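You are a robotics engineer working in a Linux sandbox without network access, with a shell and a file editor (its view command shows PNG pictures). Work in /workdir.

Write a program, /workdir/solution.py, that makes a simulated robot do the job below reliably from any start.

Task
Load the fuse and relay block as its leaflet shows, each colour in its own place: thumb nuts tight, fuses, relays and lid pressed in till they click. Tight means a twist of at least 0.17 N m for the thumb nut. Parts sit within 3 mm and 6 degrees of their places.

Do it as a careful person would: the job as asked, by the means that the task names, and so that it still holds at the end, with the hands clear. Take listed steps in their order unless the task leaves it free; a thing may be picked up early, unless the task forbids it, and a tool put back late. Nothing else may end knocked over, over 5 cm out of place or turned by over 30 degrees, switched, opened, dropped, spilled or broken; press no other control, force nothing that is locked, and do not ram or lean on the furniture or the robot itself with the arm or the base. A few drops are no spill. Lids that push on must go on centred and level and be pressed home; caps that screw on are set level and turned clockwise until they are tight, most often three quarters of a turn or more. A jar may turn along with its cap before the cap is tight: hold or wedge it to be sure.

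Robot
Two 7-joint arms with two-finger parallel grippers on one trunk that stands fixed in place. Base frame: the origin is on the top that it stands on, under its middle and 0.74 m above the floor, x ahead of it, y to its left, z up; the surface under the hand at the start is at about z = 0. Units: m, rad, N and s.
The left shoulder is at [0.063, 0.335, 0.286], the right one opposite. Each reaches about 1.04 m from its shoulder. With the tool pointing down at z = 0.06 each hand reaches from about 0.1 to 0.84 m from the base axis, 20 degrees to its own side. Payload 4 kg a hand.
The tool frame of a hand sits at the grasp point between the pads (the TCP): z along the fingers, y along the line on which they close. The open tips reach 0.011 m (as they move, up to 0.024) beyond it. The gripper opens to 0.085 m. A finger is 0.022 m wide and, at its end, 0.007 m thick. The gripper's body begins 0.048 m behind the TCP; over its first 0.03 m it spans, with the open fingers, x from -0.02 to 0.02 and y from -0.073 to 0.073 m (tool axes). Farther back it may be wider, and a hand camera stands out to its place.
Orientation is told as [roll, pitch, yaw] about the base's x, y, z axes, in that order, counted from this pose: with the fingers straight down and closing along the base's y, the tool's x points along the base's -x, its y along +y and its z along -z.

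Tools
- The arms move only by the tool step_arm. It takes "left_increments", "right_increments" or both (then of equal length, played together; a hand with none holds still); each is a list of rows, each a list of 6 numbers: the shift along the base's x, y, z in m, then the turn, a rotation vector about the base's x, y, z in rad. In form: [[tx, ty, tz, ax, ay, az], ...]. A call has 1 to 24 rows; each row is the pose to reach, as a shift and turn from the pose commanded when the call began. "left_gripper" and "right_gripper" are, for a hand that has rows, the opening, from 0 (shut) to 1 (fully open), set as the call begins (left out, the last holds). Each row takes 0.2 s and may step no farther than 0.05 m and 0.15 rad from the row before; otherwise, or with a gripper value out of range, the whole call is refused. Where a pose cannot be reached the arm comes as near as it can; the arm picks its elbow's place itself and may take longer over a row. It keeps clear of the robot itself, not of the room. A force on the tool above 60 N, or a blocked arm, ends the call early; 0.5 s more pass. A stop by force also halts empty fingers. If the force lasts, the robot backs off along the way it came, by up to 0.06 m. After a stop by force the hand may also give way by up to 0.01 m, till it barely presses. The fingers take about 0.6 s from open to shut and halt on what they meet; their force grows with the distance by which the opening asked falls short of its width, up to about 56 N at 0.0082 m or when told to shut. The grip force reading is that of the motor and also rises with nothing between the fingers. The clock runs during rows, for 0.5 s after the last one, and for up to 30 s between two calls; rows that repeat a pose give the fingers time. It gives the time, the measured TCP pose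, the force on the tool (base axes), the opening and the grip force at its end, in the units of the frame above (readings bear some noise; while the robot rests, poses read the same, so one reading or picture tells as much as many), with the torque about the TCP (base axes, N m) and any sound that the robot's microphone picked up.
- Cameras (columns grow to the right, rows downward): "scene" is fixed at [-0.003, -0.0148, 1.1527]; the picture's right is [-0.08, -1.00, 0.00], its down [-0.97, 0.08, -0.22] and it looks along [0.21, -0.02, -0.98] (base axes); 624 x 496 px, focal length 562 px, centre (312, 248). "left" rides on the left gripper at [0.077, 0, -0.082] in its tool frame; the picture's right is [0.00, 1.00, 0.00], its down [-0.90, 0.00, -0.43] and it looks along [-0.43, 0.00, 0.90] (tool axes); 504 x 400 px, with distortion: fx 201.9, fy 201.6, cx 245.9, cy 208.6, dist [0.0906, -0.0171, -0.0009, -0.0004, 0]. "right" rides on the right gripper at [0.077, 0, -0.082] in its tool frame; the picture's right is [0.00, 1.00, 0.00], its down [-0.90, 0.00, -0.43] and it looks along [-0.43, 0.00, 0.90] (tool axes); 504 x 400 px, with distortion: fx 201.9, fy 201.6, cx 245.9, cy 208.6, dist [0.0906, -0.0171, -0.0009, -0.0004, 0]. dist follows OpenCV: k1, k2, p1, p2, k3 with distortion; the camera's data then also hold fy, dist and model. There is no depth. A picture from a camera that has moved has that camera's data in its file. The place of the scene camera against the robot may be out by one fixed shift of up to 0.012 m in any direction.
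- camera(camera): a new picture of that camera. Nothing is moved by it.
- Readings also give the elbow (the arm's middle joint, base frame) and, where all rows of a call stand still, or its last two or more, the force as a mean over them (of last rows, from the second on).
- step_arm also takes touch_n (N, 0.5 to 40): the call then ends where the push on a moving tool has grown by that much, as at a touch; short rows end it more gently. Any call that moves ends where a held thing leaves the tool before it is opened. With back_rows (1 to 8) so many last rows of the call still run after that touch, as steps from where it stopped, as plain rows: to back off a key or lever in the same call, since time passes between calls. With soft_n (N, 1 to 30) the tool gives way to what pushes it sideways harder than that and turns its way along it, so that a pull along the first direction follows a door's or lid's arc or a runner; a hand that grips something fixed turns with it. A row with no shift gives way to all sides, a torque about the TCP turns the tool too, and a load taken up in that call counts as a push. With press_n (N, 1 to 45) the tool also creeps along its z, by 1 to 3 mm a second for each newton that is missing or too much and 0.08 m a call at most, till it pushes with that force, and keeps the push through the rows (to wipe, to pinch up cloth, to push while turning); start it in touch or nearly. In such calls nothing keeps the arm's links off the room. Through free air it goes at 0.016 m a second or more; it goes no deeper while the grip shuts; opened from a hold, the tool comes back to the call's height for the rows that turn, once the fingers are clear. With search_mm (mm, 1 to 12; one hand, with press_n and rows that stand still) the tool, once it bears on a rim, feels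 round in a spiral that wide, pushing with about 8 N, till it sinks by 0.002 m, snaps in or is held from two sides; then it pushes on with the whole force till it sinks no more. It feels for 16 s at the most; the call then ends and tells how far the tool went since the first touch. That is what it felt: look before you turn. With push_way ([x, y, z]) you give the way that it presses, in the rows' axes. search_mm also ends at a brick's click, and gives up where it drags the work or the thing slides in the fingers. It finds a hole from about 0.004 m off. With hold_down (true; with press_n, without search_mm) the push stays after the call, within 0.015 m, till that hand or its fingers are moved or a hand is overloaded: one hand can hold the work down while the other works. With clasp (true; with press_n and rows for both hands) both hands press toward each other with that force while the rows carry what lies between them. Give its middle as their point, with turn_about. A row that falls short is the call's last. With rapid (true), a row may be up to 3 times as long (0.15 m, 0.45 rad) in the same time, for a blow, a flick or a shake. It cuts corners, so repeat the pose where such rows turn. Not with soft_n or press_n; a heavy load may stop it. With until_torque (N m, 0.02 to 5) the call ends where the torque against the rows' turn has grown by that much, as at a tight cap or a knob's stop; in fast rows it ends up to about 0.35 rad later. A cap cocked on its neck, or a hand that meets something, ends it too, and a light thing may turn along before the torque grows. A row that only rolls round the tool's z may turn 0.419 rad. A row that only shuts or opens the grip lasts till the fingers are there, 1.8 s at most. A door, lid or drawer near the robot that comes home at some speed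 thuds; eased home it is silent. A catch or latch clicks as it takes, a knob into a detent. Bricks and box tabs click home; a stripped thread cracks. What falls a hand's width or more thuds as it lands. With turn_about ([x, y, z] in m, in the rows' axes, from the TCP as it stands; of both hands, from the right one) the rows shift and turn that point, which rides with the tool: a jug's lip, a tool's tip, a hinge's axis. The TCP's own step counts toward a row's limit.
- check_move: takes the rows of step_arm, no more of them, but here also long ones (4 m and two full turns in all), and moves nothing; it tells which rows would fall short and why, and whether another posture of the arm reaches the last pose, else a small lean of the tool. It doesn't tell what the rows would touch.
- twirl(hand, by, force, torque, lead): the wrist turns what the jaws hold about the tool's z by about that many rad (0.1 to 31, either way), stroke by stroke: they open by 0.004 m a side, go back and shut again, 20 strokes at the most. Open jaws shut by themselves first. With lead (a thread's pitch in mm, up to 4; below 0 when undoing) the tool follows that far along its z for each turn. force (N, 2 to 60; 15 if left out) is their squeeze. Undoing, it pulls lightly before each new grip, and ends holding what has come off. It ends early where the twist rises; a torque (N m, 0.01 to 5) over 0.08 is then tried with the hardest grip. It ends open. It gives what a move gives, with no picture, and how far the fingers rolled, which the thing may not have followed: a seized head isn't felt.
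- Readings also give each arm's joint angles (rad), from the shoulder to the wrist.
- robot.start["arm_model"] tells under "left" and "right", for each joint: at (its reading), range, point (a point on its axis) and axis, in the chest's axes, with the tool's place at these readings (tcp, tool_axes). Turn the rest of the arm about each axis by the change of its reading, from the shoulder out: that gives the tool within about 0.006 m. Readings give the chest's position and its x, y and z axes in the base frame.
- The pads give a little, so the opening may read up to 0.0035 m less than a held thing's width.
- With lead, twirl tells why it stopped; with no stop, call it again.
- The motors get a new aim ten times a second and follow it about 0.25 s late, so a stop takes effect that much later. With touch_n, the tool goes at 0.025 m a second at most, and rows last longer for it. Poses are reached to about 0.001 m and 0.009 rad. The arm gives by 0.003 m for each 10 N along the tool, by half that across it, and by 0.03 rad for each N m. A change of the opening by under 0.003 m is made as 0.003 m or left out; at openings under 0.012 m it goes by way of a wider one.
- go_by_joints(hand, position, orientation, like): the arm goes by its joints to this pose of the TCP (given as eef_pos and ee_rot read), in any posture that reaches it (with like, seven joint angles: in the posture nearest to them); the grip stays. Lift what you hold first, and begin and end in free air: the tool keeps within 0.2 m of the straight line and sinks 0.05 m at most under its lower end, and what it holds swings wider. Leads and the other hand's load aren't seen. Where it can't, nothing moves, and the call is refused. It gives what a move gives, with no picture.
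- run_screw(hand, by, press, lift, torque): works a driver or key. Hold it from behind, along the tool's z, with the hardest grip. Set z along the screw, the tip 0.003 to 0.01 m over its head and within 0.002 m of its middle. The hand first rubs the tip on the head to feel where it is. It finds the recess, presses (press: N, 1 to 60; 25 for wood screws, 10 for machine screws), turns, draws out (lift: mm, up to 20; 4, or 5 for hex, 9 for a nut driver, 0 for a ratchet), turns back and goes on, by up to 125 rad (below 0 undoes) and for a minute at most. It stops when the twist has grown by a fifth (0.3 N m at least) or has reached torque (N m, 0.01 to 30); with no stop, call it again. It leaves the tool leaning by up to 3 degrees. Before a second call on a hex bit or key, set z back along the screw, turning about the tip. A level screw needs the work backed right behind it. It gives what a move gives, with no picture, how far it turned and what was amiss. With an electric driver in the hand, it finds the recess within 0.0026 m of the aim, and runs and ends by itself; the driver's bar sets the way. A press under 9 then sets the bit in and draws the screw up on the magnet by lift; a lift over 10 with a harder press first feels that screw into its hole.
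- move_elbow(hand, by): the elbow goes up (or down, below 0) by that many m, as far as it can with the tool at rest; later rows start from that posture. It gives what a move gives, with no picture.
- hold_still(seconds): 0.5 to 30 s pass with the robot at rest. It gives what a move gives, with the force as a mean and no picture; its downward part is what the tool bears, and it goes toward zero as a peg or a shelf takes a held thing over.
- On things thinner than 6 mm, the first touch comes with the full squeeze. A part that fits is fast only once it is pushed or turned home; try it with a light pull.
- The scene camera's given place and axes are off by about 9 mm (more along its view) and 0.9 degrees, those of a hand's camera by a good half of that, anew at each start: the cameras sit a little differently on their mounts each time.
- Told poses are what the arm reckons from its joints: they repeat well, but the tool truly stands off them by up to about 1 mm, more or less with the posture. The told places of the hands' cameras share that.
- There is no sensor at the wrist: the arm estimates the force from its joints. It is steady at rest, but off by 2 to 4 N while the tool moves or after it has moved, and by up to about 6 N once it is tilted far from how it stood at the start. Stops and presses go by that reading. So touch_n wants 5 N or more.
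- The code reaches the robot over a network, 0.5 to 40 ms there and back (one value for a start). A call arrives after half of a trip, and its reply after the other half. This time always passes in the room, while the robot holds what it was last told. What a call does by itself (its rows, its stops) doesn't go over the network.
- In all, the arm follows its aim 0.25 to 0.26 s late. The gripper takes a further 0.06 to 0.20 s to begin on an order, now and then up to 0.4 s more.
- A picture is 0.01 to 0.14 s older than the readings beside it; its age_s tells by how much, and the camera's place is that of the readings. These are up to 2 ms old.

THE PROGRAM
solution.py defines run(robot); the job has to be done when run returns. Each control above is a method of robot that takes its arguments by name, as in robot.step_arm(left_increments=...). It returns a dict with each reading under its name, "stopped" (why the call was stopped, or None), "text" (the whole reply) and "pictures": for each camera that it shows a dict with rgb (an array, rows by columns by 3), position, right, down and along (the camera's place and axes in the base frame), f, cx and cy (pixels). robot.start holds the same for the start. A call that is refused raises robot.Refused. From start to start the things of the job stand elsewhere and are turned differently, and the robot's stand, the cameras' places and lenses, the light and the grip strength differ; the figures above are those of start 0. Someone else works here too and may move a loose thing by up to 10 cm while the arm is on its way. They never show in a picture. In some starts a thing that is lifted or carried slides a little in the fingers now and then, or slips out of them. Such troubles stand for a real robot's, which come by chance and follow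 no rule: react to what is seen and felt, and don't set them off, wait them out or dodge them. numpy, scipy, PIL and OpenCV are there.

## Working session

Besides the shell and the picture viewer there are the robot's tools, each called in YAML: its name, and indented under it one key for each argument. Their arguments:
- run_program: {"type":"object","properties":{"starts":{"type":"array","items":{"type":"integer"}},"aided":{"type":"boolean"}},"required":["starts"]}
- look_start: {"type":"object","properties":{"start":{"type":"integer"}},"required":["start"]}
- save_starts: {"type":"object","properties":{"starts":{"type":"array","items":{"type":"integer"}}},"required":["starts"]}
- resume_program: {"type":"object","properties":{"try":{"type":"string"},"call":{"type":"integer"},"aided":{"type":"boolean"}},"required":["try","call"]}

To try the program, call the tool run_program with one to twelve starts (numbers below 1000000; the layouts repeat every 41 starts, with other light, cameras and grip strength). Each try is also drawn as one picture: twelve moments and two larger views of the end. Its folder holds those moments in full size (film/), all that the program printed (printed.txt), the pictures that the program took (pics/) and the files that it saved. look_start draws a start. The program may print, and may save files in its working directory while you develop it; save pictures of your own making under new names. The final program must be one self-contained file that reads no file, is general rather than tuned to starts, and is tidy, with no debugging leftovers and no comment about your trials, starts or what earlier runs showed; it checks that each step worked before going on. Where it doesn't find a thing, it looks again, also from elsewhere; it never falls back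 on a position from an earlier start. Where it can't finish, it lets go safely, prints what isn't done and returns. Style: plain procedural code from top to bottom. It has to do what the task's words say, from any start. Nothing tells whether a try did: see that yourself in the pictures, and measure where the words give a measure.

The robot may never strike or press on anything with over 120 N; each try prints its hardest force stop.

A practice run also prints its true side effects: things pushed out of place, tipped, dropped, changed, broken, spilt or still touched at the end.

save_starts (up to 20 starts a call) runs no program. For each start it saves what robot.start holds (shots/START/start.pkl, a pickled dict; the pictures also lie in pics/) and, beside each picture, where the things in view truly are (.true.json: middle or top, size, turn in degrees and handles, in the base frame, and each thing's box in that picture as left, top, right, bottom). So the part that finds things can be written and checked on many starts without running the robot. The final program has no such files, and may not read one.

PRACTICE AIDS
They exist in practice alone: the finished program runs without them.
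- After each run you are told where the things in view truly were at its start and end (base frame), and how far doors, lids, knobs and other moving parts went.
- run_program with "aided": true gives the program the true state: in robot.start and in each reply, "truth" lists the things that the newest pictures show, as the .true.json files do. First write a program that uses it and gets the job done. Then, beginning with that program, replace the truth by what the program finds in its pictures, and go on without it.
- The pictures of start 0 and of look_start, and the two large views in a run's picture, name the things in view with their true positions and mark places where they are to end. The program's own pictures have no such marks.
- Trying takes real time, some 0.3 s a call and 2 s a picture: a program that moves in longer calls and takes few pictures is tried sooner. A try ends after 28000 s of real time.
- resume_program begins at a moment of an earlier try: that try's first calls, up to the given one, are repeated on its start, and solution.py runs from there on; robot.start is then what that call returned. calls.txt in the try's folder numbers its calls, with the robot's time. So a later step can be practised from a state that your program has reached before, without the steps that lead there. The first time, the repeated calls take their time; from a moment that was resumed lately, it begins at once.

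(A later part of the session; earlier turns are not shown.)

run_program:
  starts: [75,76,77,78,79,80,81,62,63,64,71,74]
  aided: true

```text
start 75: the program ran to its end; ended at 2267 s after 1088 calls; force stops 0; side effects: none; picture: runs/039_start75/film.png
truly, at the start (base frame, m): main fuse middle [0.119, 0.543, 0.007], turned 98.0 degrees; maxi fuse middle [0.11, -0.09, 0.005], turned 86.0 degrees; maxi fuse middle [0.147, -0.21, 0.005], turned 102.0 degrees; maxi fuse middle [0.18, 0.068, 0.005], turned 88.0 degrees; maxi fuse middle [0.199, 0.166, 0.005], turned -107.0 degrees; maxi fuse middle [0.437, 0.127, 0.005], turned 154.0 degrees; maxi fuse middle [0.201, -0.138, 0.005], turned 110.0 degrees; maxi fuse middle [0.128, 0.172, 0.005], turned 16.0 degrees; maxi fuse middle [0.236, -0.029, 0.005], turned -125.0 degrees; plug-in relay middle [0.151, -0.018, 0.011], turned 166.0 degrees; plug-in relay middle [0.394, -0.294, 0.011], turned -82.0 degrees; plug-in relay middle [0.484, 0.224, 0.011], turned -77.0 degrees; plug-in relay middle [0.441, 0.018, 0.011], turned -179.0 degrees; plug-in relay middle [0.543, -0.104, 0.011], turned 130.0 degrees; plug-in relay middle [0.563, -0.18, 0.011], turned 117.0 degrees; thumb nut middle [0.229, 0.334, 0.013], turned -67.0 degrees
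truly, at the end (base frame, m): main fuse middle [0.377, 0.211, 0.059], turned -90.0 degrees; maxi fuse middle [0.32, 0.205, 0.042], turned -90.0 degrees; maxi fuse middle [0.274, 0.233, 0.042], turned -90.0 degrees; maxi fuse middle [0.32, 0.177, 0.041], turned -90.0 degrees; maxi fuse middle [0.32, 0.233, 0.042], turned -90.0 degrees; maxi fuse middle [0.32, 0.261, 0.042], turned -90.0 degrees; maxi fuse middle [0.274, 0.177, 0.042], turned -90.0 degrees; maxi fuse middle [0.274, 0.261, 0.041], turned -90.0 degrees; maxi fuse middle [0.274, 0.205, 0.041], turned -90.0 degrees; plug-in relay middle [0.325, 0.07, 0.046], turned -90.0 degrees; plug-in relay middle [0.276, 0.07, 0.047], turned -90.0 degrees; plug-in relay middle [0.374, 0.07, 0.046], turned -90.0 degrees; plug-in relay middle [0.276, 0.12, 0.046], turned -90.0 degrees; plug-in relay middle [0.374, 0.12, 0.046], turned -90.0 degrees; plug-in relay middle [0.325, 0.12, 0.046], turned -90.0 degrees; thumb nut middle [0.377, 0.236, 0.066], turned 152.0 degrees
The block is loaded and its lid is on.

start 76: the program ran to its end; ended at 1834 s after 850 calls; force stops 0; side effects: none; picture: runs/039_start76/film.png
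truly, at the start (base frame, m): main fuse middle [0.237, 0.259, 0.007], turned 82.0 degrees; maxi fuse middle [0.554, -0.361, 0.005], turned 88.0 degrees; maxi fuse middle [0.428, -0.42, 0.005], turned -14.0 degrees; maxi fuse middle [0.22, 0.078, 0.005], turned -140.0 degrees; maxi fuse middle [0.426, -0.02, 0.005], turned -90.0 degrees; maxi fuse middle [0.098, -0.248, 0.005], turned -81.0 degrees; maxi fuse middle [0.159, -0.128, 0.005], turned 19.0 degrees; maxi fuse middle [0.218, -0.085, 0.005], turned -73.0 degrees; maxi fuse middle [0.469, -0.104, 0.005], turned 120.0 degrees; plug-in relay middle [0.152, -0.051, 0.011], turned -149.0 degrees; plug-in relay middle [0.279, -0.397, 0.011], turned -70.0 degrees; plug-in relay middle [0.354, -0.399, 0.011], turned -122.0 degrees; plug-in relay middle [0.626, -0.217, 0.011], turned 66.0 degrees; plug-in relay middle [0.538, -0.265, 0.011], turned 160.0 degrees; plug-in relay middle [0.5, 0.08, 0.011], turned -74.0 degrees; thumb nut middle [0.252, 0.405, 0.013], turned -89.0 degrees
truly, at the end (base frame, m): main fuse middle [0.377, 0.11, 0.059], turned 90.0 degrees; maxi fuse middle [0.32, 0.105, 0.042], turned -90.0 degrees; maxi fuse middle [0.274, 0.133, 0.042], turned -90.0 degrees; maxi fuse middle [0.32, 0.077, 0.042], turned 90.0 degrees; maxi fuse middle [0.274, 0.077, 0.042], turned -90.0 degrees; maxi fuse middle [0.32, 0.161, 0.042], turned -90.0 degrees; maxi fuse middle [0.32, 0.133, 0.041], turned -90.0 degrees; maxi fuse middle [0.274, 0.161, 0.042], turned -90.0 degrees; maxi fuse middle [0.274, 0.105, 0.042], turned -90.0 degrees; plug-in relay middle [0.325, -0.03, 0.046], turned -90.0 degrees; plug-in relay middle [0.276, -0.03, 0.046], turned -90.0 degrees; plug-in relay middle [0.374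, -0.03, 0.046], turned -90.0 degrees; plug-in relay middle [0.276, 0.02, 0.046], turned -90.0 degrees; plug-in relay middle [0.374, 0.02, 0.046], turned -90.0 degrees; plug-in relay middle [0.325, 0.02, 0.046], turned -90.0 degrees; thumb nut middle [0.377, 0.086, 0.066], turned 36.0 degrees
The block is loaded and its lid is on.

start 77: the program ran to its end; ended at 1888 s after 883 calls; force stops 0; side effects: none; picture: runs/039_start77/film.png
truly, at the start (base frame, m): main fuse middle [0.468, 0.175, 0.007], turned 52.0 degrees; maxi fuse middle [0.422, -0.098, 0.005], turned 56.0 degrees; maxi fuse middle [0.661, -0.275, 0.005], turned 1.0 degrees; maxi fuse middle [0.356, -0.377, 0.005], turned 135.0 degrees; maxi fuse middle [0.252, -0.085, 0.005], turned -168.0 degrees; maxi fuse middle [0.376, -0.295, 0.005], turned -2.0 degrees; maxi fuse middle [0.174, 0.011, 0.005], turned 10.0 degrees; maxi fuse middle [0.473, 0.085, 0.005], turned -104.0 degrees; maxi fuse middle [0.163, -0.298, 0.005], turned 113.0 degrees; plug-in relay middle [0.188, -0.044, 0.011], turned 81.0 degrees; plug-in relay middle [0.253, -0.44, 0.011], turned 39.0 degrees; plug-in relay middle [0.459, -0.386, 0.011], turned 95.0 degrees; plug-in relay middle [0.101, -0.082, 0.011], turned -61.0 degrees; plug-in relay middle [0.183, -0.125, 0.011], turned -145.0 degrees; plug-in relay middle [0.489, -0.065, 0.011], turned 64.0 degrees; thumb nut middle [0.32, 0.258, 0.013], turned 144.0 degrees
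truly, at the end (base frame, m): main fuse middle [0.377, 0.112, 0.059], turned -90.0 degrees; maxi fuse middle [0.32, 0.105, 0.042], turned -90.0 degrees; maxi fuse middle [0.32, 0.161, 0.042], turned -90.0 degrees; maxi fuse middle [0.274, 0.105, 0.041], turned -90.0 degrees; maxi fuse middle [0.274, 0.077, 0.042], turned -90.0 degrees; maxi fuse middle [0.274, 0.133, 0.042], turned 90.0 degrees; maxi fuse middle [0.32, 0.133, 0.041], turned -90.0 degrees; maxi fuse middle [0.274, 0.161, 0.041], turned -90.0 degrees; maxi fuse middle [0.32, 0.077, 0.042], turned 90.0 degrees; plug-in relay middle [0.325, -0.03, 0.046], turned 90.0 degrees; plug-in relay middle [0.374, 0.021, 0.046], turned -90.0 degrees; plug-in relay middle [0.374, -0.03, 0.046], turned 90.0 degrees; plug-in relay middle [0.276, 0.02, 0.046], turned -90.0 degrees; plug-in relay middle [0.276, -0.03, 0.046], turned -90.0 degrees; plug-in relay middle [0.325, 0.02, 0.046], turned -90.0 degrees; thumb nut middle [0.377, 0.086, 0.066], turned 16.0 degrees
The block is loaded and its lid is on.

start 78: the program ran to its end; ended at 1790 s after 839 calls; force stops 0; side effects: none; picture: runs/039_start78/film.png
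truly, at the start (base frame, m): main fuse middle [0.078, 0.205, 0.007], turned -113.0 degrees; maxi fuse middle [0.561, -0.382, 0.005], turned 113.0 degrees; maxi fuse middle [0.076, -0.051, 0.005], turned 106.0 degrees; maxi fuse middle [0.365, 0.164, 0.005], turned -84.0 degrees; maxi fuse middle [0.435, -0.135, 0.005], turned 9.0 degrees; maxi fuse middle [0.094, -0.184, 0.005], turned -40.0 degrees; maxi fuse middle [0.369, -0.138, 0.005], turned 35.0 degrees; maxi fuse middle [0.489, -0.26, 0.005], turned -40.0 degrees; maxi fuse middle [0.152, -0.112, 0.005], turned -19.0 degrees; plug-in relay middle [0.44, -0.02, 0.011], turned -7.0 degrees; plug-in relay middle [0.345, -0.425, 0.011], turned 64.0 degrees; plug-in relay middle [0.195, -0.435, 0.011], turned 144.0 degrees; plug-in relay middle [0.378, -0.024, 0.011], turned -165.0 degrees; plug-in relay middle [0.554, -0.285, 0.011], turned -39.0 degrees; plug-in relay middle [0.241, -0.133, 0.011], turned -114.0 degrees; thumb nut middle [0.114, 0.016, 0.013], turned -89.0 degrees
truly, at the end (base frame, m): main fuse middle [0.326, 0.061, 0.059], turned -90.0 degrees; maxi fuse middle [0.27, 0.055, 0.042], turned 90.0 degrees; maxi fuse middle [0.224, 0.083, 0.041], turned -90.0 degrees; maxi fuse middle [0.224, 0.055, 0.042], turned -90.0 degrees; maxi fuse middle [0.27, 0.083, 0.041], turned -90.0 degrees; maxi fuse middle [0.27, 0.111, 0.041], turned -90.0 degrees; maxi fuse middle [0.224, 0.027, 0.042], turned -90.0 degrees; maxi fuse middle [0.224, 0.111, 0.041], turned -90.0 degrees; maxi fuse middle [0.27, 0.027, 0.042], turned -90.0 degrees; plug-in relay middle [0.275, -0.08, 0.046], turned -90.0 degrees; plug-in relay middle [0.226, -0.08, 0.046], turned -90.0 degrees; plug-in relay middle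 [0.324, -0.08, 0.046], turned -90.0 degrees; plug-in relay middle [0.226, -0.03, 0.046], turned -90.0 degrees; plug-in relay middle [0.324, -0.029, 0.046], turned -90.0 degrees; plug-in relay middle [0.275, -0.03, 0.046], turned -90.0 degrees; thumb nut middle [0.327, 0.036, 0.066], turned 12.0 degrees
The block is loaded and its lid is on.

start 79: the program ran to its end; ended at 3870 s after 1920 calls; force stops 1, the hardest at 60 N; side effects: none; picture: runs/039_start79/film.png
truly, at the start (base frame, m): main fuse middle [0.372, 0.354, 0.007], turned 88.0 degrees; maxi fuse middle [0.418, 0.068, 0.005], turned 24.0 degrees; maxi fuse middle [0.109, -0.174, 0.005], turned 50.0 degrees; maxi fuse middle [0.055, 0.076, 0.005], turned 67.0 degrees; maxi fuse middle [0.322, -0.26, 0.005], turned 152.0 degrees; maxi fuse middle [0.406, 0.129, 0.005], turned -177.0 degrees; maxi fuse middle [0.528, -0.117, 0.005], turned -83.0 degrees; maxi fuse middle [0.359, 0.061, 0.005], turned 145.0 degrees; maxi fuse middle [0.117, -0.261, 0.005], turned 57.0 degrees; plug-in relay middle [0.525, -0.055, 0.011], turned -90.0 degrees; plug-in relay middle [0.268, -0.228, 0.011], turned -2.0 degrees; plug-in relay middle [0.132, 0.121, 0.011], turned 68.0 degrees; plug-in relay middle [0.126, 0.21, 0.011], turned -22.0 degrees; plug-in relay middle [0.163, 0.055, 0.011], turned 6.0 degrees; plug-in relay middle [0.219, 0.06, 0.011], turned -137.0 degrees; thumb nut middle [0.43, 0.353, 0.013], turned 50.0 degrees
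truly, at the end (base frame, m): main fuse middle [0.328, 0.262, 0.059], turned 90.0 degrees; maxi fuse middle [0.27, 0.255, 0.042], turned -90.0 degrees; maxi fuse middle [0.224, 0.283, 0.041], turned -90.0 degrees; maxi fuse middle [0.224, 0.255, 0.041], turned -90.0 degrees; maxi fuse middle [0.27, 0.283, 0.042], turned -90.0 degrees; maxi fuse middle [0.27, 0.311, 0.042], turned -90.0 degrees; maxi fuse middle [0.224, 0.227, 0.042], turned -90.0 degrees; maxi fuse middle [0.224, 0.311, 0.041], turned -90.0 degrees; maxi fuse middle [0.27, 0.227, 0.041], turned -90.0 degrees; plug-in relay middle [0.275, 0.12, 0.046], turned -90.0 degrees; plug-in relay middle [0.324, 0.171, 0.046], turned -90.0 degrees; plug-in relay middle [0.275, 0.171, 0.046], turned -90.0 degrees; plug-in relay middle [0.617, -0.181, 0.011], turned -17.0 degrees; plug-in relay middle [0.163, 0.055, 0.011], turned 6.0 degrees; plug-in relay middle [0.324, 0.12, 0.046], turned -90.0 degrees; thumb nut middle [0.327, 0.287, 0.066], turned 26.0 degrees
Not done: teal relay, black relay, grey lid

start 80: the program ran to its end; ended at 1913 s after 874 calls; force stops 0; side effects: none; picture: runs/039_start80/film.png
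truly, at the start (base frame, m): main fuse middle [0.171, 0.207, 0.007], turned -47.0 degrees; maxi fuse middle [0.198, 0.135, 0.005], turned 115.0 degrees; maxi fuse middle [0.311, -0.405, 0.005], turned -71.0 degrees; maxi fuse middle [0.346, 0.236, 0.005], turned -11.0 degrees; maxi fuse middle [0.47, -0.425, 0.005], turned 22.0 degrees; maxi fuse middle [0.123, -0.27, 0.005], turned -173.0 degrees; maxi fuse middle [0.166, -0.365, 0.005], turned -163.0 degrees; maxi fuse middle [0.197, 0.028, 0.005], turned 100.0 degrees; maxi fuse middle [0.329, -0.099, 0.005], turned -1.0 degrees; plug-in relay middle [0.483, 0.053, 0.011], turned 157.0 degrees; plug-in relay middle [0.63, -0.208, 0.011], turned 22.0 degrees; plug-in relay middle [0.588, -0.327, 0.011], turned -109.0 degrees; plug-in relay middle [0.477, -0.017, 0.011], turned 22.0 degrees; plug-in relay middle [0.247, -0.413, 0.011], turned -134.0 degrees; plug-in relay middle [0.545, -0.244, 0.011], turned -15.0 degrees; thumb nut middle [0.158, 0.348, 0.013], turned -52.0 degrees
truly, at the end (base frame, m): main fuse middle [0.377, 0.112, 0.059], turned 90.0 degrees; maxi fuse middle [0.32, 0.105, 0.042], turned -90.0 degrees; maxi fuse middle [0.32, 0.161, 0.042], turned -90.0 degrees; maxi fuse middle [0.32, 0.077, 0.042], turned -90.0 degrees; maxi fuse middle [0.32, 0.133, 0.041], turned -90.0 degrees; maxi fuse middle [0.274, 0.133, 0.041], turned -90.0 degrees; maxi fuse middle [0.274, 0.077, 0.042], turned -90.0 degrees; maxi fuse middle [0.274, 0.161, 0.042], turned -90.0 degrees; maxi fuse middle [0.274, 0.105, 0.041], turned -90.0 degrees; plug-in relay middle [0.325, -0.03, 0.046], turned -90.0 degrees; plug-in relay middle [0.374, 0.02, 0.046], turned -90.0 degrees; plug-in relay middle [0.374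, -0.029, 0.046], turned -90.0 degrees; plug-in relay middle [0.276, 0.02, 0.046], turned -90.0 degrees; plug-in relay middle [0.276, -0.03, 0.046], turned -90.0 degrees; plug-in relay middle [0.325, 0.02, 0.046], turned -90.0 degrees; thumb nut middle [0.377, 0.137, 0.066], turned -81.0 degrees
The block is loaded and its lid is on.

start 81: the program ran to its end; ended at 2046 s after 929 calls; force stops 0; side effects: none; picture: runs/039_start81/film.png
truly, at the start (base frame, m): main fuse middle [0.441, 0.094, 0.007], turned -74.0 degrees; maxi fuse middle [0.145, -0.428, 0.005], turned -119.0 degrees; maxi fuse middle [0.39, -0.483, 0.005], turned 47.0 degrees; maxi fuse middle [0.18, -0.188, 0.005], turned -40.0 degrees; maxi fuse middle [0.309, -0.204, 0.005], turned -73.0 degrees; maxi fuse middle [0.144, -0.333, 0.005], turned -13.0 degrees; maxi fuse middle [0.428, -0.157, 0.005], turned -176.0 degrees; maxi fuse middle [0.246, -0.477, 0.005], turned -109.0 degrees; maxi fuse middle [0.561, -0.42, 0.005], turned -63.0 degrees; plug-in relay middle [0.153, -0.111, 0.011], turned 32.0 degrees; plug-in relay middle [0.623, -0.301, 0.011], turned -155.0 degrees; plug-in relay middle [0.49, -0.147, 0.011], turned 92.0 degrees; plug-in relay middle [0.642, -0.385, 0.011], turned 93.0 degrees; plug-in relay middle [0.152, -0.255, 0.011], turned -136.0 degrees; plug-in relay middle [0.314, -0.511, 0.011], turned 92.0 degrees; thumb nut middle [0.185, 0.431, 0.013], turned -114.0 degrees
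truly, at the end (base frame, m): main fuse middle [0.377, 0.01, 0.059], turned 90.0 degrees; maxi fuse middle [0.32, 0.005, 0.042], turned 90.0 degrees; maxi fuse middle [0.32, 0.061, 0.042], turned -90.0 degrees; maxi fuse middle [0.32, -0.023, 0.042], turned 90.0 degrees; maxi fuse middle [0.274, -0.023, 0.042], turned 90.0 degrees; maxi fuse middle [0.274, 0.033, 0.042], turned -90.0 degrees; maxi fuse middle [0.32, 0.033, 0.042], turned -90.0 degrees; maxi fuse middle [0.274, 0.061, 0.041], turned -90.0 degrees; maxi fuse middle [0.274, 0.005, 0.042], turned -90.0 degrees; plug-in relay middle [0.325, -0.13, 0.046], turned -90.0 degrees; plug-in relay middle [0.276, -0.13, 0.046], turned -90.0 degrees; plug-in relay middle [0.325, -0.08, 0.046], turned -90.0 degrees; plug-in relay middle [0.276, -0.08, 0.046], turned -90.0 degrees; plug-in relay middle [0.374, -0.079, 0.046], turned -90.0 degrees; plug-in relay middle [0.374, -0.129, 0.046], turned -90.0 degrees; thumb nut middle [0.377, -0.014, 0.066], turned -123.0 degrees
The block is loaded and its lid is on.

start 62: the program ran to its end; ended at 1991 s after 891 calls; force stops 0; side effects: none; picture: runs/039_start62/film.png
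truly, at the start (base frame, m): main fuse middle [0.249, 0.41, 0.007], turned -148.0 degrees; maxi fuse middle [0.121, -0.24, 0.005], turned 78.0 degrees; maxi fuse middle [0.121, -0.185, 0.005], turned 10.0 degrees; maxi fuse middle [0.315, -0.378, 0.005], turned -134.0 degrees; maxi fuse middle [0.537, -0.285, 0.005], turned -136.0 degrees; maxi fuse middle [0.45, -0.096, 0.005], turned -92.0 degrees; maxi fuse middle [0.408, -0.396, 0.005], turned 53.0 degrees; maxi fuse middle [0.148, -0.058, 0.005], turned 35.0 degrees; maxi fuse middle [0.435, 0.025, 0.005], turned 106.0 degrees; plug-in relay middle [0.584, -0.209, 0.011], turned -163.0 degrees; plug-in relay middle [0.394, -0.116, 0.011], turned 86.0 degrees; plug-in relay middle [0.48, -0.041, 0.011], turned -119.0 degrees; plug-in relay middle [0.515, -0.376, 0.011], turned 39.0 degrees; plug-in relay middle [0.266, -0.086, 0.011], turned -124.0 degrees; plug-in relay middle [0.196, -0.401, 0.011], turned 56.0 degrees; thumb nut middle [0.174, 0.033, 0.013], turned 33.0 degrees
truly, at the end (base frame, m): main fuse middle [0.377, 0.11, 0.059], turned 90.0 degrees; maxi fuse middle [0.274, 0.161, 0.042], turned -90.0 degrees; maxi fuse middle [0.274, 0.133, 0.042], turned -90.0 degrees; maxi fuse middle [0.32, 0.077, 0.042], turned 90.0 degrees; maxi fuse middle [0.274, 0.077, 0.042], turned 90.0 degrees; maxi fuse middle [0.32, 0.161, 0.042], turned -90.0 degrees; maxi fuse middle [0.32, 0.133, 0.042], turned -90.0 degrees; maxi fuse middle [0.32, 0.105, 0.042], turned -90.0 degrees; maxi fuse middle [0.274, 0.105, 0.041], turned -90.0 degrees; plug-in relay middle [0.276, 0.02, 0.046], turned -90.0 degrees; plug-in relay middle [0.374, 0.02, 0.046], turned -90.0 degrees; plug-in relay middle [0.325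, 0.02, 0.046], turned -90.0 degrees; plug-in relay middle [0.325, -0.03, 0.046], turned -90.0 degrees; plug-in relay middle [0.276, -0.03, 0.046], turned -90.0 degrees; plug-in relay middle [0.374, -0.03, 0.046], turned -90.0 degrees; thumb nut middle [0.377, 0.137, 0.066], turned -149.0 degrees
The block is loaded and its lid is on.

start 63: the program ran to its end; ended at 1805 s after 809 calls; force stops 0; side effects: none; picture: runs/039_start63/film.png
truly, at the start (base frame, m): main fuse middle [0.4, 0.309, 0.007], turned -55.0 degrees; maxi fuse middle [0.539, -0.321, 0.005], turned 63.0 degrees; maxi fuse middle [0.202, 0.168, 0.005], turned -174.0 degrees; maxi fuse middle [0.283, -0.005, 0.005], turned -114.0 degrees; maxi fuse middle [0.159, 0.102, 0.005], turned -27.0 degrees; maxi fuse middle [0.388, -0.317, 0.005], turned -32.0 degrees; maxi fuse middle [0.447, 0.024, 0.005], turned -95.0 degrees; plug-in relay middle [0.617, -0.119, 0.011], turned -64.0 degrees; plug-in relay middle [0.468, -0.3, 0.011], turned 10.0 degrees; plug-in relay middle [0.218, 0.092, 0.011], turned -154.0 degrees; plug-in relay middle [0.463, 0.105, 0.011], turned -70.0 degrees; plug-in relay middle [0.546, -0.094, 0.011], turned 37.0 degrees; thumb nut middle [0.131, 0.466, 0.013], turned -174.0 degrees; thumb nut middle [0.182, 0.315, 0.013], turned 73.0 degrees; fuse block lid middle [0.349, 0.553, 0.036], turned 15.0 degrees; relay board middle [0.445, -0.14, 0.008], turned -90.0 degrees
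truly, at the end (base frame, m): main fuse middle [0.377, 0.21, 0.059], turned -90.0 degrees; maxi fuse middle [0.32, 0.205, 0.041], turned -90.0 degrees; maxi fuse middle [0.32, 0.261, 0.041], turned -90.0 degrees; maxi fuse middle [0.274, 0.205, 0.041], turned -90.0 degrees; maxi fuse middle [0.32, 0.233, 0.042], turned -90.0 degrees; maxi fuse middle [0.274, 0.233, 0.041], turned -90.0 degrees; maxi fuse middle [0.274, 0.177, 0.042], turned -90.0 degrees; maxi fuse middle [0.274, 0.261, 0.042], turned -90.0 degrees; maxi fuse middle [0.32, 0.177, 0.042], turned -90.0 degrees; plug-in relay middle [0.276, 0.12, 0.046], turned -90.0 degrees; plug-in relay middle [0.374, 0.12, 0.046], turned -90.0 degrees; plug-in relay middle [0.325, 0.12, 0.046], turned -90.0 degrees; plug-in relay middle [0.325, 0.07, 0.046], turned -90.0 degrees; plug-in relay middle [0.276, 0.07, 0.046], turned -90.0 degrees; plug-in relay middle [0.374, 0.071, 0.046], turned 90.0 degrees; thumb nut middle [0.377, 0.186, 0.066], turned -50.0 degrees
The block is loaded and its lid is on.

start 64: the program ran to its end; ended at 1765 s after 818 calls; force stops 0; side effects: none; picture: runs/039_start64/film.png
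truly, at the start (base frame, m): main fuse middle [0.166, 0.315, 0.007], turned -137.0 degrees; maxi fuse middle [0.132, -0.244, 0.005], turned 109.0 degrees; maxi fuse middle [0.194, -0.188, 0.005], turned -152.0 degrees; maxi fuse middle [0.563, -0.313, 0.005], turned -18.0 degrees; maxi fuse middle [0.454, -0.383, 0.005], turned 76.0 degrees; maxi fuse middle [0.349, -0.405, 0.005], turned 122.0 degrees; maxi fuse middle [0.404, -0.106, 0.005], turned -169.0 degrees; maxi fuse middle [0.483, 0.074, 0.005], turned -166.0 degrees; maxi fuse middle [0.122, -0.014, 0.005], turned 128.0 degrees; plug-in relay middle [0.467, 0.003, 0.011], turned -147.0 degrees; plug-in relay middle [0.476, -0.11, 0.011], turned 129.0 degrees; plug-in relay middle [0.153, -0.119, 0.011], turned -32.0 degrees; plug-in relay middle [0.323, -0.107, 0.011], turned -15.0 degrees; plug-in relay middle [0.601, -0.202, 0.011], turned 87.0 degrees; plug-in relay middle [0.542, -0.222, 0.011], turned 40.0 degrees; thumb nut middle [0.212, 0.187, 0.013], turned -103.0 degrees
truly, at the end (base frame, m): main fuse middle [0.377, 0.112, 0.059], turned -90.0 degrees; maxi fuse middle [0.274, 0.161, 0.042], turned -90.0 degrees; maxi fuse middle [0.274, 0.133, 0.042], turned -90.0 degrees; maxi fuse middle [0.274, 0.105, 0.041], turned -90.0 degrees; maxi fuse middle [0.274, 0.077, 0.042], turned 90.0 degrees; maxi fuse middle [0.32, 0.161, 0.042], turned -90.0 degrees; maxi fuse middle [0.32, 0.133, 0.042], turned -90.0 degrees; maxi fuse middle [0.32, 0.105, 0.041], turned -90.0 degrees; maxi fuse middle [0.32, 0.077, 0.042], turned -90.0 degrees; plug-in relay middle [0.276, 0.02, 0.046], turned -90.0 degrees; plug-in relay middle [0.374, 0.02, 0.046], turned -90.0 degrees; plug-in relay middle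 [0.325, 0.02, 0.046], turned -90.0 degrees; plug-in relay middle [0.325, -0.03, 0.046], turned -90.0 degrees; plug-in relay middle [0.276, -0.03, 0.046], turned -90.0 degrees; plug-in relay middle [0.374, -0.03, 0.046], turned -90.0 degrees; thumb nut middle [0.377, 0.137, 0.066], turned -86.0 degrees
The block is loaded and its lid is on.

start 71: the program ran to its end; ended at 2029 s after 912 calls; force stops 0; side effects: none; picture: runs/039_start71/film.png
truly, at the start (base frame, m): main fuse middle [0.083, -0.113, 0.007], turned -58.0 degrees; maxi fuse middle [0.155, -0.631, 0.005], turned -104.0 degrees; maxi fuse middle [0.383, -0.294, 0.005], turned -41.0 degrees; maxi fuse middle [0.362, -0.114, 0.005], turned -140.0 degrees; maxi fuse middle [0.222, -0.582, 0.005], turned 27.0 degrees; maxi fuse middle [0.055, -0.426, 0.005], turned -95.0 degrees; maxi fuse middle [0.089, -0.185, 0.005], turned 140.0 degrees; maxi fuse middle [0.138, -0.287, 0.005], turned -144.0 degrees; maxi fuse middle [0.02, -0.179, 0.005], turned -11.0 degrees; plug-in relay middle [0.337, -0.047, 0.011], turned 89.0 degrees; plug-in relay middle [0.382, -0.222, 0.011], turned 180.0 degrees; plug-in relay middle [0.498, -0.448, 0.011], turned -18.0 degrees; plug-in relay middle [0.435, -0.499, 0.011], turned 173.0 degrees; plug-in relay middle [0.472, -0.574, 0.011], turned -93.0 degrees; plug-in relay middle [0.344, -0.62, 0.011], turned -10.0 degrees; thumb nut middle [0.171, 0.22, 0.013], turned -158.0 degrees
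truly, at the end (base frame, m): main fuse middle [0.277, -0.089, 0.059], turned -91.0 degrees; maxi fuse middle [0.174, -0.039, 0.042], turned 90.0 degrees; maxi fuse middle [0.22, -0.039, 0.042], turned 90.0 degrees; maxi fuse middle [0.174, -0.095, 0.042], turned 90.0 degrees; maxi fuse middle [0.174, -0.123, 0.041], turned 90.0 degrees; maxi fuse middle [0.174, -0.067, 0.042], turned 90.0 degrees; maxi fuse middle [0.22, -0.067, 0.042], turned 90.0 degrees; maxi fuse middle [0.22, -0.095, 0.042], turned 90.0 degrees; maxi fuse middle [0.22, -0.123, 0.042], turned 90.0 degrees; plug-in relay middle [0.176, -0.18, 0.046], turned -90.0 degrees; plug-in relay middle [0.176, -0.23, 0.046], turned -90.0 degrees; plug-in relay middle [0.225, -0.18, 0.046], turned -90.0 degrees; plug-in relay middle [0.225, -0.23, 0.046], turned -90.0 degrees; plug-in relay middle [0.274, -0.18, 0.046], turned -90.0 degrees; plug-in relay middle [0.274, -0.23, 0.046], turned -90.0 degrees; thumb nut middle [0.277, -0.064, 0.066], turned 98.0 degrees
The block is loaded and its lid is on.

start 74: the program ran to its end; ended at 2046 s after 954 calls; force stops 1, the hardest at 60 N; side effects: none; picture: runs/039_start74/film.png
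truly, at the start (base frame, m): main fuse middle [0.236, 0.366, 0.007], turned 10.0 degrees; maxi fuse middle [0.308, -0.087, 0.007], turned -158.0 degrees; maxi fuse middle [0.397, -0.389, 0.005], turned 136.0 degrees; maxi fuse middle [0.613, -0.341, 0.005], turned 63.0 degrees; maxi fuse middle [0.451, 0.09, 0.005], turned -140.0 degrees; maxi fuse middle [0.438, 0.001, 0.005], turned 142.0 degrees; maxi fuse middle [0.049, -0.124, 0.005], turned 170.0 degrees; maxi fuse middle [0.52, -0.408, 0.005], turned 147.0 degrees; maxi fuse middle [0.206, 0.011, 0.005], turned 12.0 degrees; plug-in relay middle [0.125, 0.039, 0.011], turned 171.0 degrees; plug-in relay middle [0.595, -0.216, 0.011], turned -42.0 degrees; plug-in relay middle [0.169, -0.39, 0.011], turned -91.0 degrees; plug-in relay middle [0.072, -0.197, 0.011], turned 69.0 degrees; plug-in relay middle [0.2, -0.095, 0.011], turned 120.0 degrees; plug-in relay middle [0.449, -0.096, 0.011], turned 111.0 degrees; thumb nut middle [0.16, 0.231, 0.013], turned 89.0 degrees
truly, at the end (base frame, m): main fuse middle [0.377, 0.112, 0.059], turned -90.0 degrees; maxi fuse middle [0.274, 0.161, 0.042], turned 90.0 degrees; maxi fuse middle [0.32, 0.161, 0.042], turned -90.0 degrees; maxi fuse middle [0.32, 0.077, 0.041], turned 90.0 degrees; maxi fuse middle [0.274, 0.077, 0.041], turned -90.0 degrees; maxi fuse middle [0.274, 0.133, 0.042], turned 90.0 degrees; maxi fuse middle [0.32, 0.133, 0.042], turned -90.0 degrees; maxi fuse middle [0.32, 0.105, 0.041], turned -90.0 degrees; maxi fuse middle [0.274, 0.105, 0.042], turned -90.0 degrees; plug-in relay middle [0.276, 0.02, 0.046], turned -90.0 degrees; plug-in relay middle [0.374, 0.02, 0.046], turned -90.0 degrees; plug-in relay middle [0.325, 0.02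, 0.046], turned -90.0 degrees; plug-in relay middle [0.325, -0.03, 0.046], turned -90.0 degrees; plug-in relay middle [0.276, -0.03, 0.046], turned -90.0 degrees; plug-in relay middle [0.374, -0.03, 0.047], turned -90.0 degrees; thumb nut middle [0.377, 0.086, 0.066], turned 2.0 degrees
The block is loaded and its lid is on.
```

```bash
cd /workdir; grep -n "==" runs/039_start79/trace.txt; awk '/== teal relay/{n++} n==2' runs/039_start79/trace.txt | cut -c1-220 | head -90
```

```text
23:[221 c122] == orange main fuse [52.4, 51.5]
28:[243 c136] == red thumb nut [52.4, 77.0]
39:[457 c161] == red thumb nut [52.4, 26.0]
54:[721 c206] == green fuse [-5.0, 101.0]
68:[818 c251] == blue fuse [-5.0, 73.0]
79:[900 c297] == red fuse [-5.0, 45.0]
90:[999 c345] == yellow fuse [-5.0, 17.0]
101:[1082 c393] == red fuse [-51.0, 101.0]
113:[1155 c437] == green fuse [-51.0, 73.0]
124:[1239 c485] == yellow fuse [-51.0, 45.0]
140:[1373 c557] == blue fuse [-51.0, 17.0]
155:[1464 c607] == black relay [49.0, -39.7]
162:[1513 c637] == purple relay [49.0, -89.7]
173:[1578 c678] == purple relay [0.0, -39.7]
184:[1650 c723] == teal relay [0.0, -89.7]
192:[1702 c751] == teal relay [-49.0, -39.7]
[1702 c751] == teal relay [-49.0, -39.7]
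[1702 c751]   take right stage [126.2, 211.8, 11.0] up[1.0, 0.0, 0.0] v3.3 w28 gap8 tilt0
[1721 c757]     refit [1.2, 0.6, 0.0] 1.2deg fill 0.78 true-bel [-1.5, -2.4, 0.0] tilt 90 yaw -22.0
[1732 c764]       step p [176.4, 202.7, 159.2] F [0.6, -0.3, 0.4] w 0.0 | heard: thud stopped in row 7 (right hand): the held thing left the tool
[1732 c764]    !travel failed right [0.524, -0.07, 0.074] stopped in row 7 (right hand): the held thing left the tool; the commanded pose is now the measured one [0.95, 0.82, -0.78, 1.34, 0.58, 1.21, 1.98]
[1732 c764]   !lost teal relay [176.4, 202.7, 159.2] True
[1733 c765]     set down True [523.6, -70.4, 11.0] None
[1856 c844]   closer [154.2, 232.0, 14.0] up[0.0, 1.0, 0.0] 
[1856 c844]   looked for teal relay [154.2, 232.0, 14.0] up[0.0, 1.0, 0.0] None 
[1856 c844]   take left stage [154.2, 232.0, 14.0] up[0.0, 1.0, 0.0] v-1.3 w38 gap8 tilt30
[1873 c849]     unwind right [-0.15, 0.3, 0.9, 1.53, -0.24, 1.43, 0.26] [-0.84, 0.24, -0.03, 1.44, 0.0, 1.46, 0.0]
[1878 c854]     refit [-0.1, -1.9, 0.0] 6.6deg fill 0.36 
[1884 c857]   !lost teal relay [153.6, 219.3, 37.8] True
[1885 c858]   !take failed
[1908 c877]   closer [155.7, 228.6, 19.0] up[0.0, 0.0, -1.0] 
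[1908 c877]   looked for teal relay [155.7, 228.6, 19.0] up[0.0, 0.0, -1.0] None 
[1908 c877]   take right stage [155.7, 228.6, 19.0] up[0.0, 0.0, -1.0] v1.5 w28 gap8 tilt30
[1923 c883]     refit [-0.2, 1.1, 0.0] 0.6deg fill 0.40 
[1923 c883]     refit [-0.4, 1.9, -12.0] 180.0deg fill 0.60 
[1923 c883]   !take failed
[1923 c883]   take right direct [155.3, 230.4, 7.0] up[0.0, 0.0, 1.0] v2.9 w22 gap8 tilt15
[1938 c887]     refit [-0.4, -2.0, 0.0] 2.5deg fill 0.72 
[1951 c894]     held: seen [0, 0, 0] 0mrad true-bel [-0.1, 0.9, 12.3] tilt 180 yaw 90.0
[1956 c896]     in [-0.2, -0.0, 0.7]
[1964 c901]       step p [226.2, 171.7, 98.7] F [1.2, -0.6, 2.3] w 0.0 | stopped in row 10 (right hand): TOUCH
[1977 c907]   !push failed from 10.5 to 5.4 F [-0.8, -1.0, 49.3] drift [0.0, -1.3] 0.008
[1984 c915]       step p [225.9, 171.6, 99.7] F [0.2, -1.9, 2.0] w 0.0 | stopped in row 9 (right hand): TOUCH
[1985 c916]   !lost teal relay [225.5, 171.7, 46.0] True
[2008 c934]   closer [97.1, 255.9, 21.7] up[-0.24, -0.04, -0.97] 
[2008 c934]   looked for teal relay [97.1, 255.9, 21.7] up[-0.24, -0.04, -0.97] None 
[2008 c934]   take right stage [97.1, 255.9, 21.7] up[-0.24, -0.04, -0.97] v4.8 w28 gap8 tilt29
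[2021 c938]     refit [1.4, -0.7, 0.0] 3.5deg fill 0.41 
[2021 c938]     refit [-0.2, 2.1, -11.6] 179.5deg fill 0.59 
[2021 c938]   !take failed
[2021 c938]   take right stage [96.9, 257.9, 10.0] up[-0.24, 0.04, 0.97] v4.8 w28 gap8 tilt29
[2032 c941]     refit [0.6, 0.5, 0.0] 0.3deg fill 0.59 
[2057 c952]   !lost teal relay [404.2, 50.2, 20.4] False
[2057 c952]     set down True [404.2, 50.2, 20.4] None
[2093 c972]   closer [406.3, 54.7, 14.0] up[0.0, 1.0, 0.0] true-bel [-4.3, -3.7, 5.0] tilt 180 yaw 29.0
[2093 c972]   looked for teal relay [406.3, 54.7, 14.0] up[0.0, 1.0, 0.0] None true-bel [-4.3, -3.7, 5.0] tilt 180 yaw 29.0
[2093 c972]   take left direct [406.3, 54.7, 14.0] up[0.0, 1.0, 0.0] v2.0 w22 gap8 tilt45
[2104 c977]     refit [0.9, -0.3, 0.0] 0.6deg fill 0.59 true-bel [-5.2, -3.4, 5.0] tilt 180 yaw 29.0
[2116 c984]     held: seen [0, 0, 0] 0mrad true-bel [-0.2, -5.4, 7.1] tilt 90 yaw -180.0
[2122 c986]     in [0.2, -0.1, 1.0]
[2140 c994]       step p [226.0, 171.5, 91.5] F [0.7, 0.4, 2.5] w 0.0 | stopped in row 12 (right hand): TOUCH
[2153 c1000]   !push failed from 3.3 to 2.7 F [1.1, -0.9, 49.5] drift [0.0, 1.0] 0.017
[2157 c1005]   !lost teal relay [225.7, 171.1, 46.0] True
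[2183 c1025]   closer [225.9, 174.2, 51.5] up[0.0, 0.0, 1.0] true-bel [0.1, -8.2, 2.5] tilt 98 yaw -90.0
[2183 c1025]   looked for teal relay [225.9, 174.2, 51.5] up[0.0, 0.0, 1.0] None true-bel [0.1, -8.2, 2.5] tilt 98 yaw -90.0
[2183 c1025]   take right stage [225.9, 174.2, 51.5] up[0.0, 0.0, 1.0] v5.1 w28 gap8 tilt30
[2196 c1028]     refit [3.1, 0.0, 0.0] 5.7deg fill 0.64 true-bel [-3.0, -8.3, 2.5] tilt 98 yaw -90.0
[2201 c1030]       step p [242.9, 172.6, 86.9] F [1.1, 0.8, 2.4] w 44.5 | stopped in row 14 (right hand): TOUCH
[2202 c1031]   !lost teal relay [229.0, 174.3, 51.5] False
[2202 c1031]   !take failed
[2228 c1051]   closer [225.0, 174.2, 51.5] up[0.0, 0.0, 1.0] true-bel [1.0, -7.2, 1.5] tilt 98 yaw -90.0
[2228 c1051]   looked for teal relay [225.0, 174.2, 51.5] up[0.0, 0.0, 1.0] None true-bel [1.0, -7.2, 1.5] tilt 98 yaw -90.0
[2228 c1051]   take left stage [225.0, 174.2, 51.5] up[0.0, 0.0, 1.0] v4.6 w28 gap8 tilt45
[2250 c1056]     refit [-4.5, -1.2, 0.0] 0.5deg fill 0.60 true-bel [5.5, -6.0, 1.5] tilt 98 yaw -90.0
[2256 c1059]   !lost teal relay [240.0, 171.2, 77.1] True
[2258 c1060]   !take failed
[2278 c1078]   closer [226.6, 173.1, 51.5] up[0.0, 0.0, 1.0] true-bel [-0.6, -6.1, 2.5] tilt 98 yaw -91.0
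[2278 c1078]   looked for teal relay [226.6, 173.1, 51.5] up[0.0, 0.0, 1.0] None true-bel [-0.6, -6.1, 2.5] tilt 98 yaw -91.0
[2278 c1078]   take right stage [226.6, 173.1, 51.5] up[0.0, 0.0, 1.0] v4.5 w28 gap8 tilt45
[2303 c1084]     refit [-0.3, 1.0, 0.0] 1.3deg fill 0.79 true-bel [-0.3, -7.1, 2.5] tilt 98 yaw -91.0
[2308 c1086]       step p [243.6, 172.9, 85.6] F [1.0, 0.2, 2.3] w 44.7 | stopped in row 13 (right hand): TOUCH
[2309 c1087]   !lost teal relay [226.3, 174.1, 51.5] False
[2309 c1087]   !take failed
[2333 c1107]   closer [225.9, 175.0, 51.5] up[0.0, 0.0, 1.0] true-bel [0.1, -8.0, 2.5] tilt 98 yaw -90.0
[2333 c1107]   looked for teal relay [225.9, 175.0, 51.5] up[0.0, 0.0, 1.0] None true-bel [0.1, -8.0, 2.5] tilt 98 yaw -90.0
[2333 c1107]   take left stage [225.9, 175.0, 51.5] up[0.0, 0.0, 1.0] v3.8 w28 gap8 tilt45
[2362 c1114]     refit [0.4, -1.4, 0.0] 1.4deg fill 0.85 true-bel [-0.3, -6.5, 2.5] tilt 98 yaw -90.0
[2366 c1116]       step p [243.1, 172.2, 86.4] F [2.2, -1.6, -0.8] w 44.0 | stopped in row 12 (left hand): TOUCH
[2367 c1117]   !lost teal relay [226.3, 173.5, 51.5] False
[2367 c1117]   !take failed
[2386 c1135]   closer [225.2, 172.8, 51.5] up[0.0, 0.0, 1.0] true-bel [0.8, -6.8, 2.5] tilt 98 yaw -90.0
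[2386 c1135]   looked for teal relay [225.2, 172.8, 51.5] up[0.0, 0.0, 1.0] None true-bel [0.8, -6.8, 2.5] tilt 98 yaw -90.0
[2386 c1135]   take left stage [225.2, 172.8, 51.5] up[0.0, 0.0, 1.0] v3.5 w28 gap8 tilt30
[2400 c1138]     refit [4.9, -0.6, 0.0] 3.7deg fill 0.67 true-bel [-4.2, -6.2, 2.5] tilt 98 yaw -90.0
[2406 c1141]   !lost teal relay [242.1, 170.4, 78.8] True
[2407 c1142]   !take failed
[2428 c1160]   closer [226.6, 173.2, 51.5] up[0.0, 0.0, 1.0] true-bel [-0.6, -6.2, 2.5] tilt 98 yaw -90.0
[2428 c1160]   looked for teal relay [226.6, 173.2, 51.5] up[0.0, 0.0, 1.0] None true-bel [-0.6, -6.2, 2.5] tilt 98 yaw -90.0
[2428 c1160]   take right stage [226.6, 173.2, 51.5] up[0.0, 0.0, 1.0] v2.7 w28 gap8 tilt30
[2448 c1164]     unwind left [0.0, 0.37, 1.16, 1.53, -0.34, 1.46, 0.37] [-0.82, 0.24, -0.03, 1.44, 0.0, 1.46, -0.0]
[2455 c1170]     refit [3.2, 0.9, 0.0] 5.3deg fill 0.60 true-bel [-3.8, -7.2, 2.5] tilt 98 yaw -90.0
[2459 c1172]       step p [242.3, 172.9, 86.7] F [1.0, 0.3, 2.1] w 44.7 | stopped in row 14 (right hand): TOUCH
[2460 c1173]   !lost teal relay [229.8, 174.2, 51.5] False
[2460 c1173]   !take failed
[2487 c1192]   closer [226.3, 174.3, 51.5] up[0.0, 0.0, 1.0] true-bel [-0.3, -7.3, 1.5] tilt 98 yaw -90.0
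[2487 c1192]   looked for teal relay [226.3, 174.3, 51.5] up[0.0, 0.0, 1.0] None true-bel [-0.3, -7.3, 1.5] tilt 98 yaw -90.0
```

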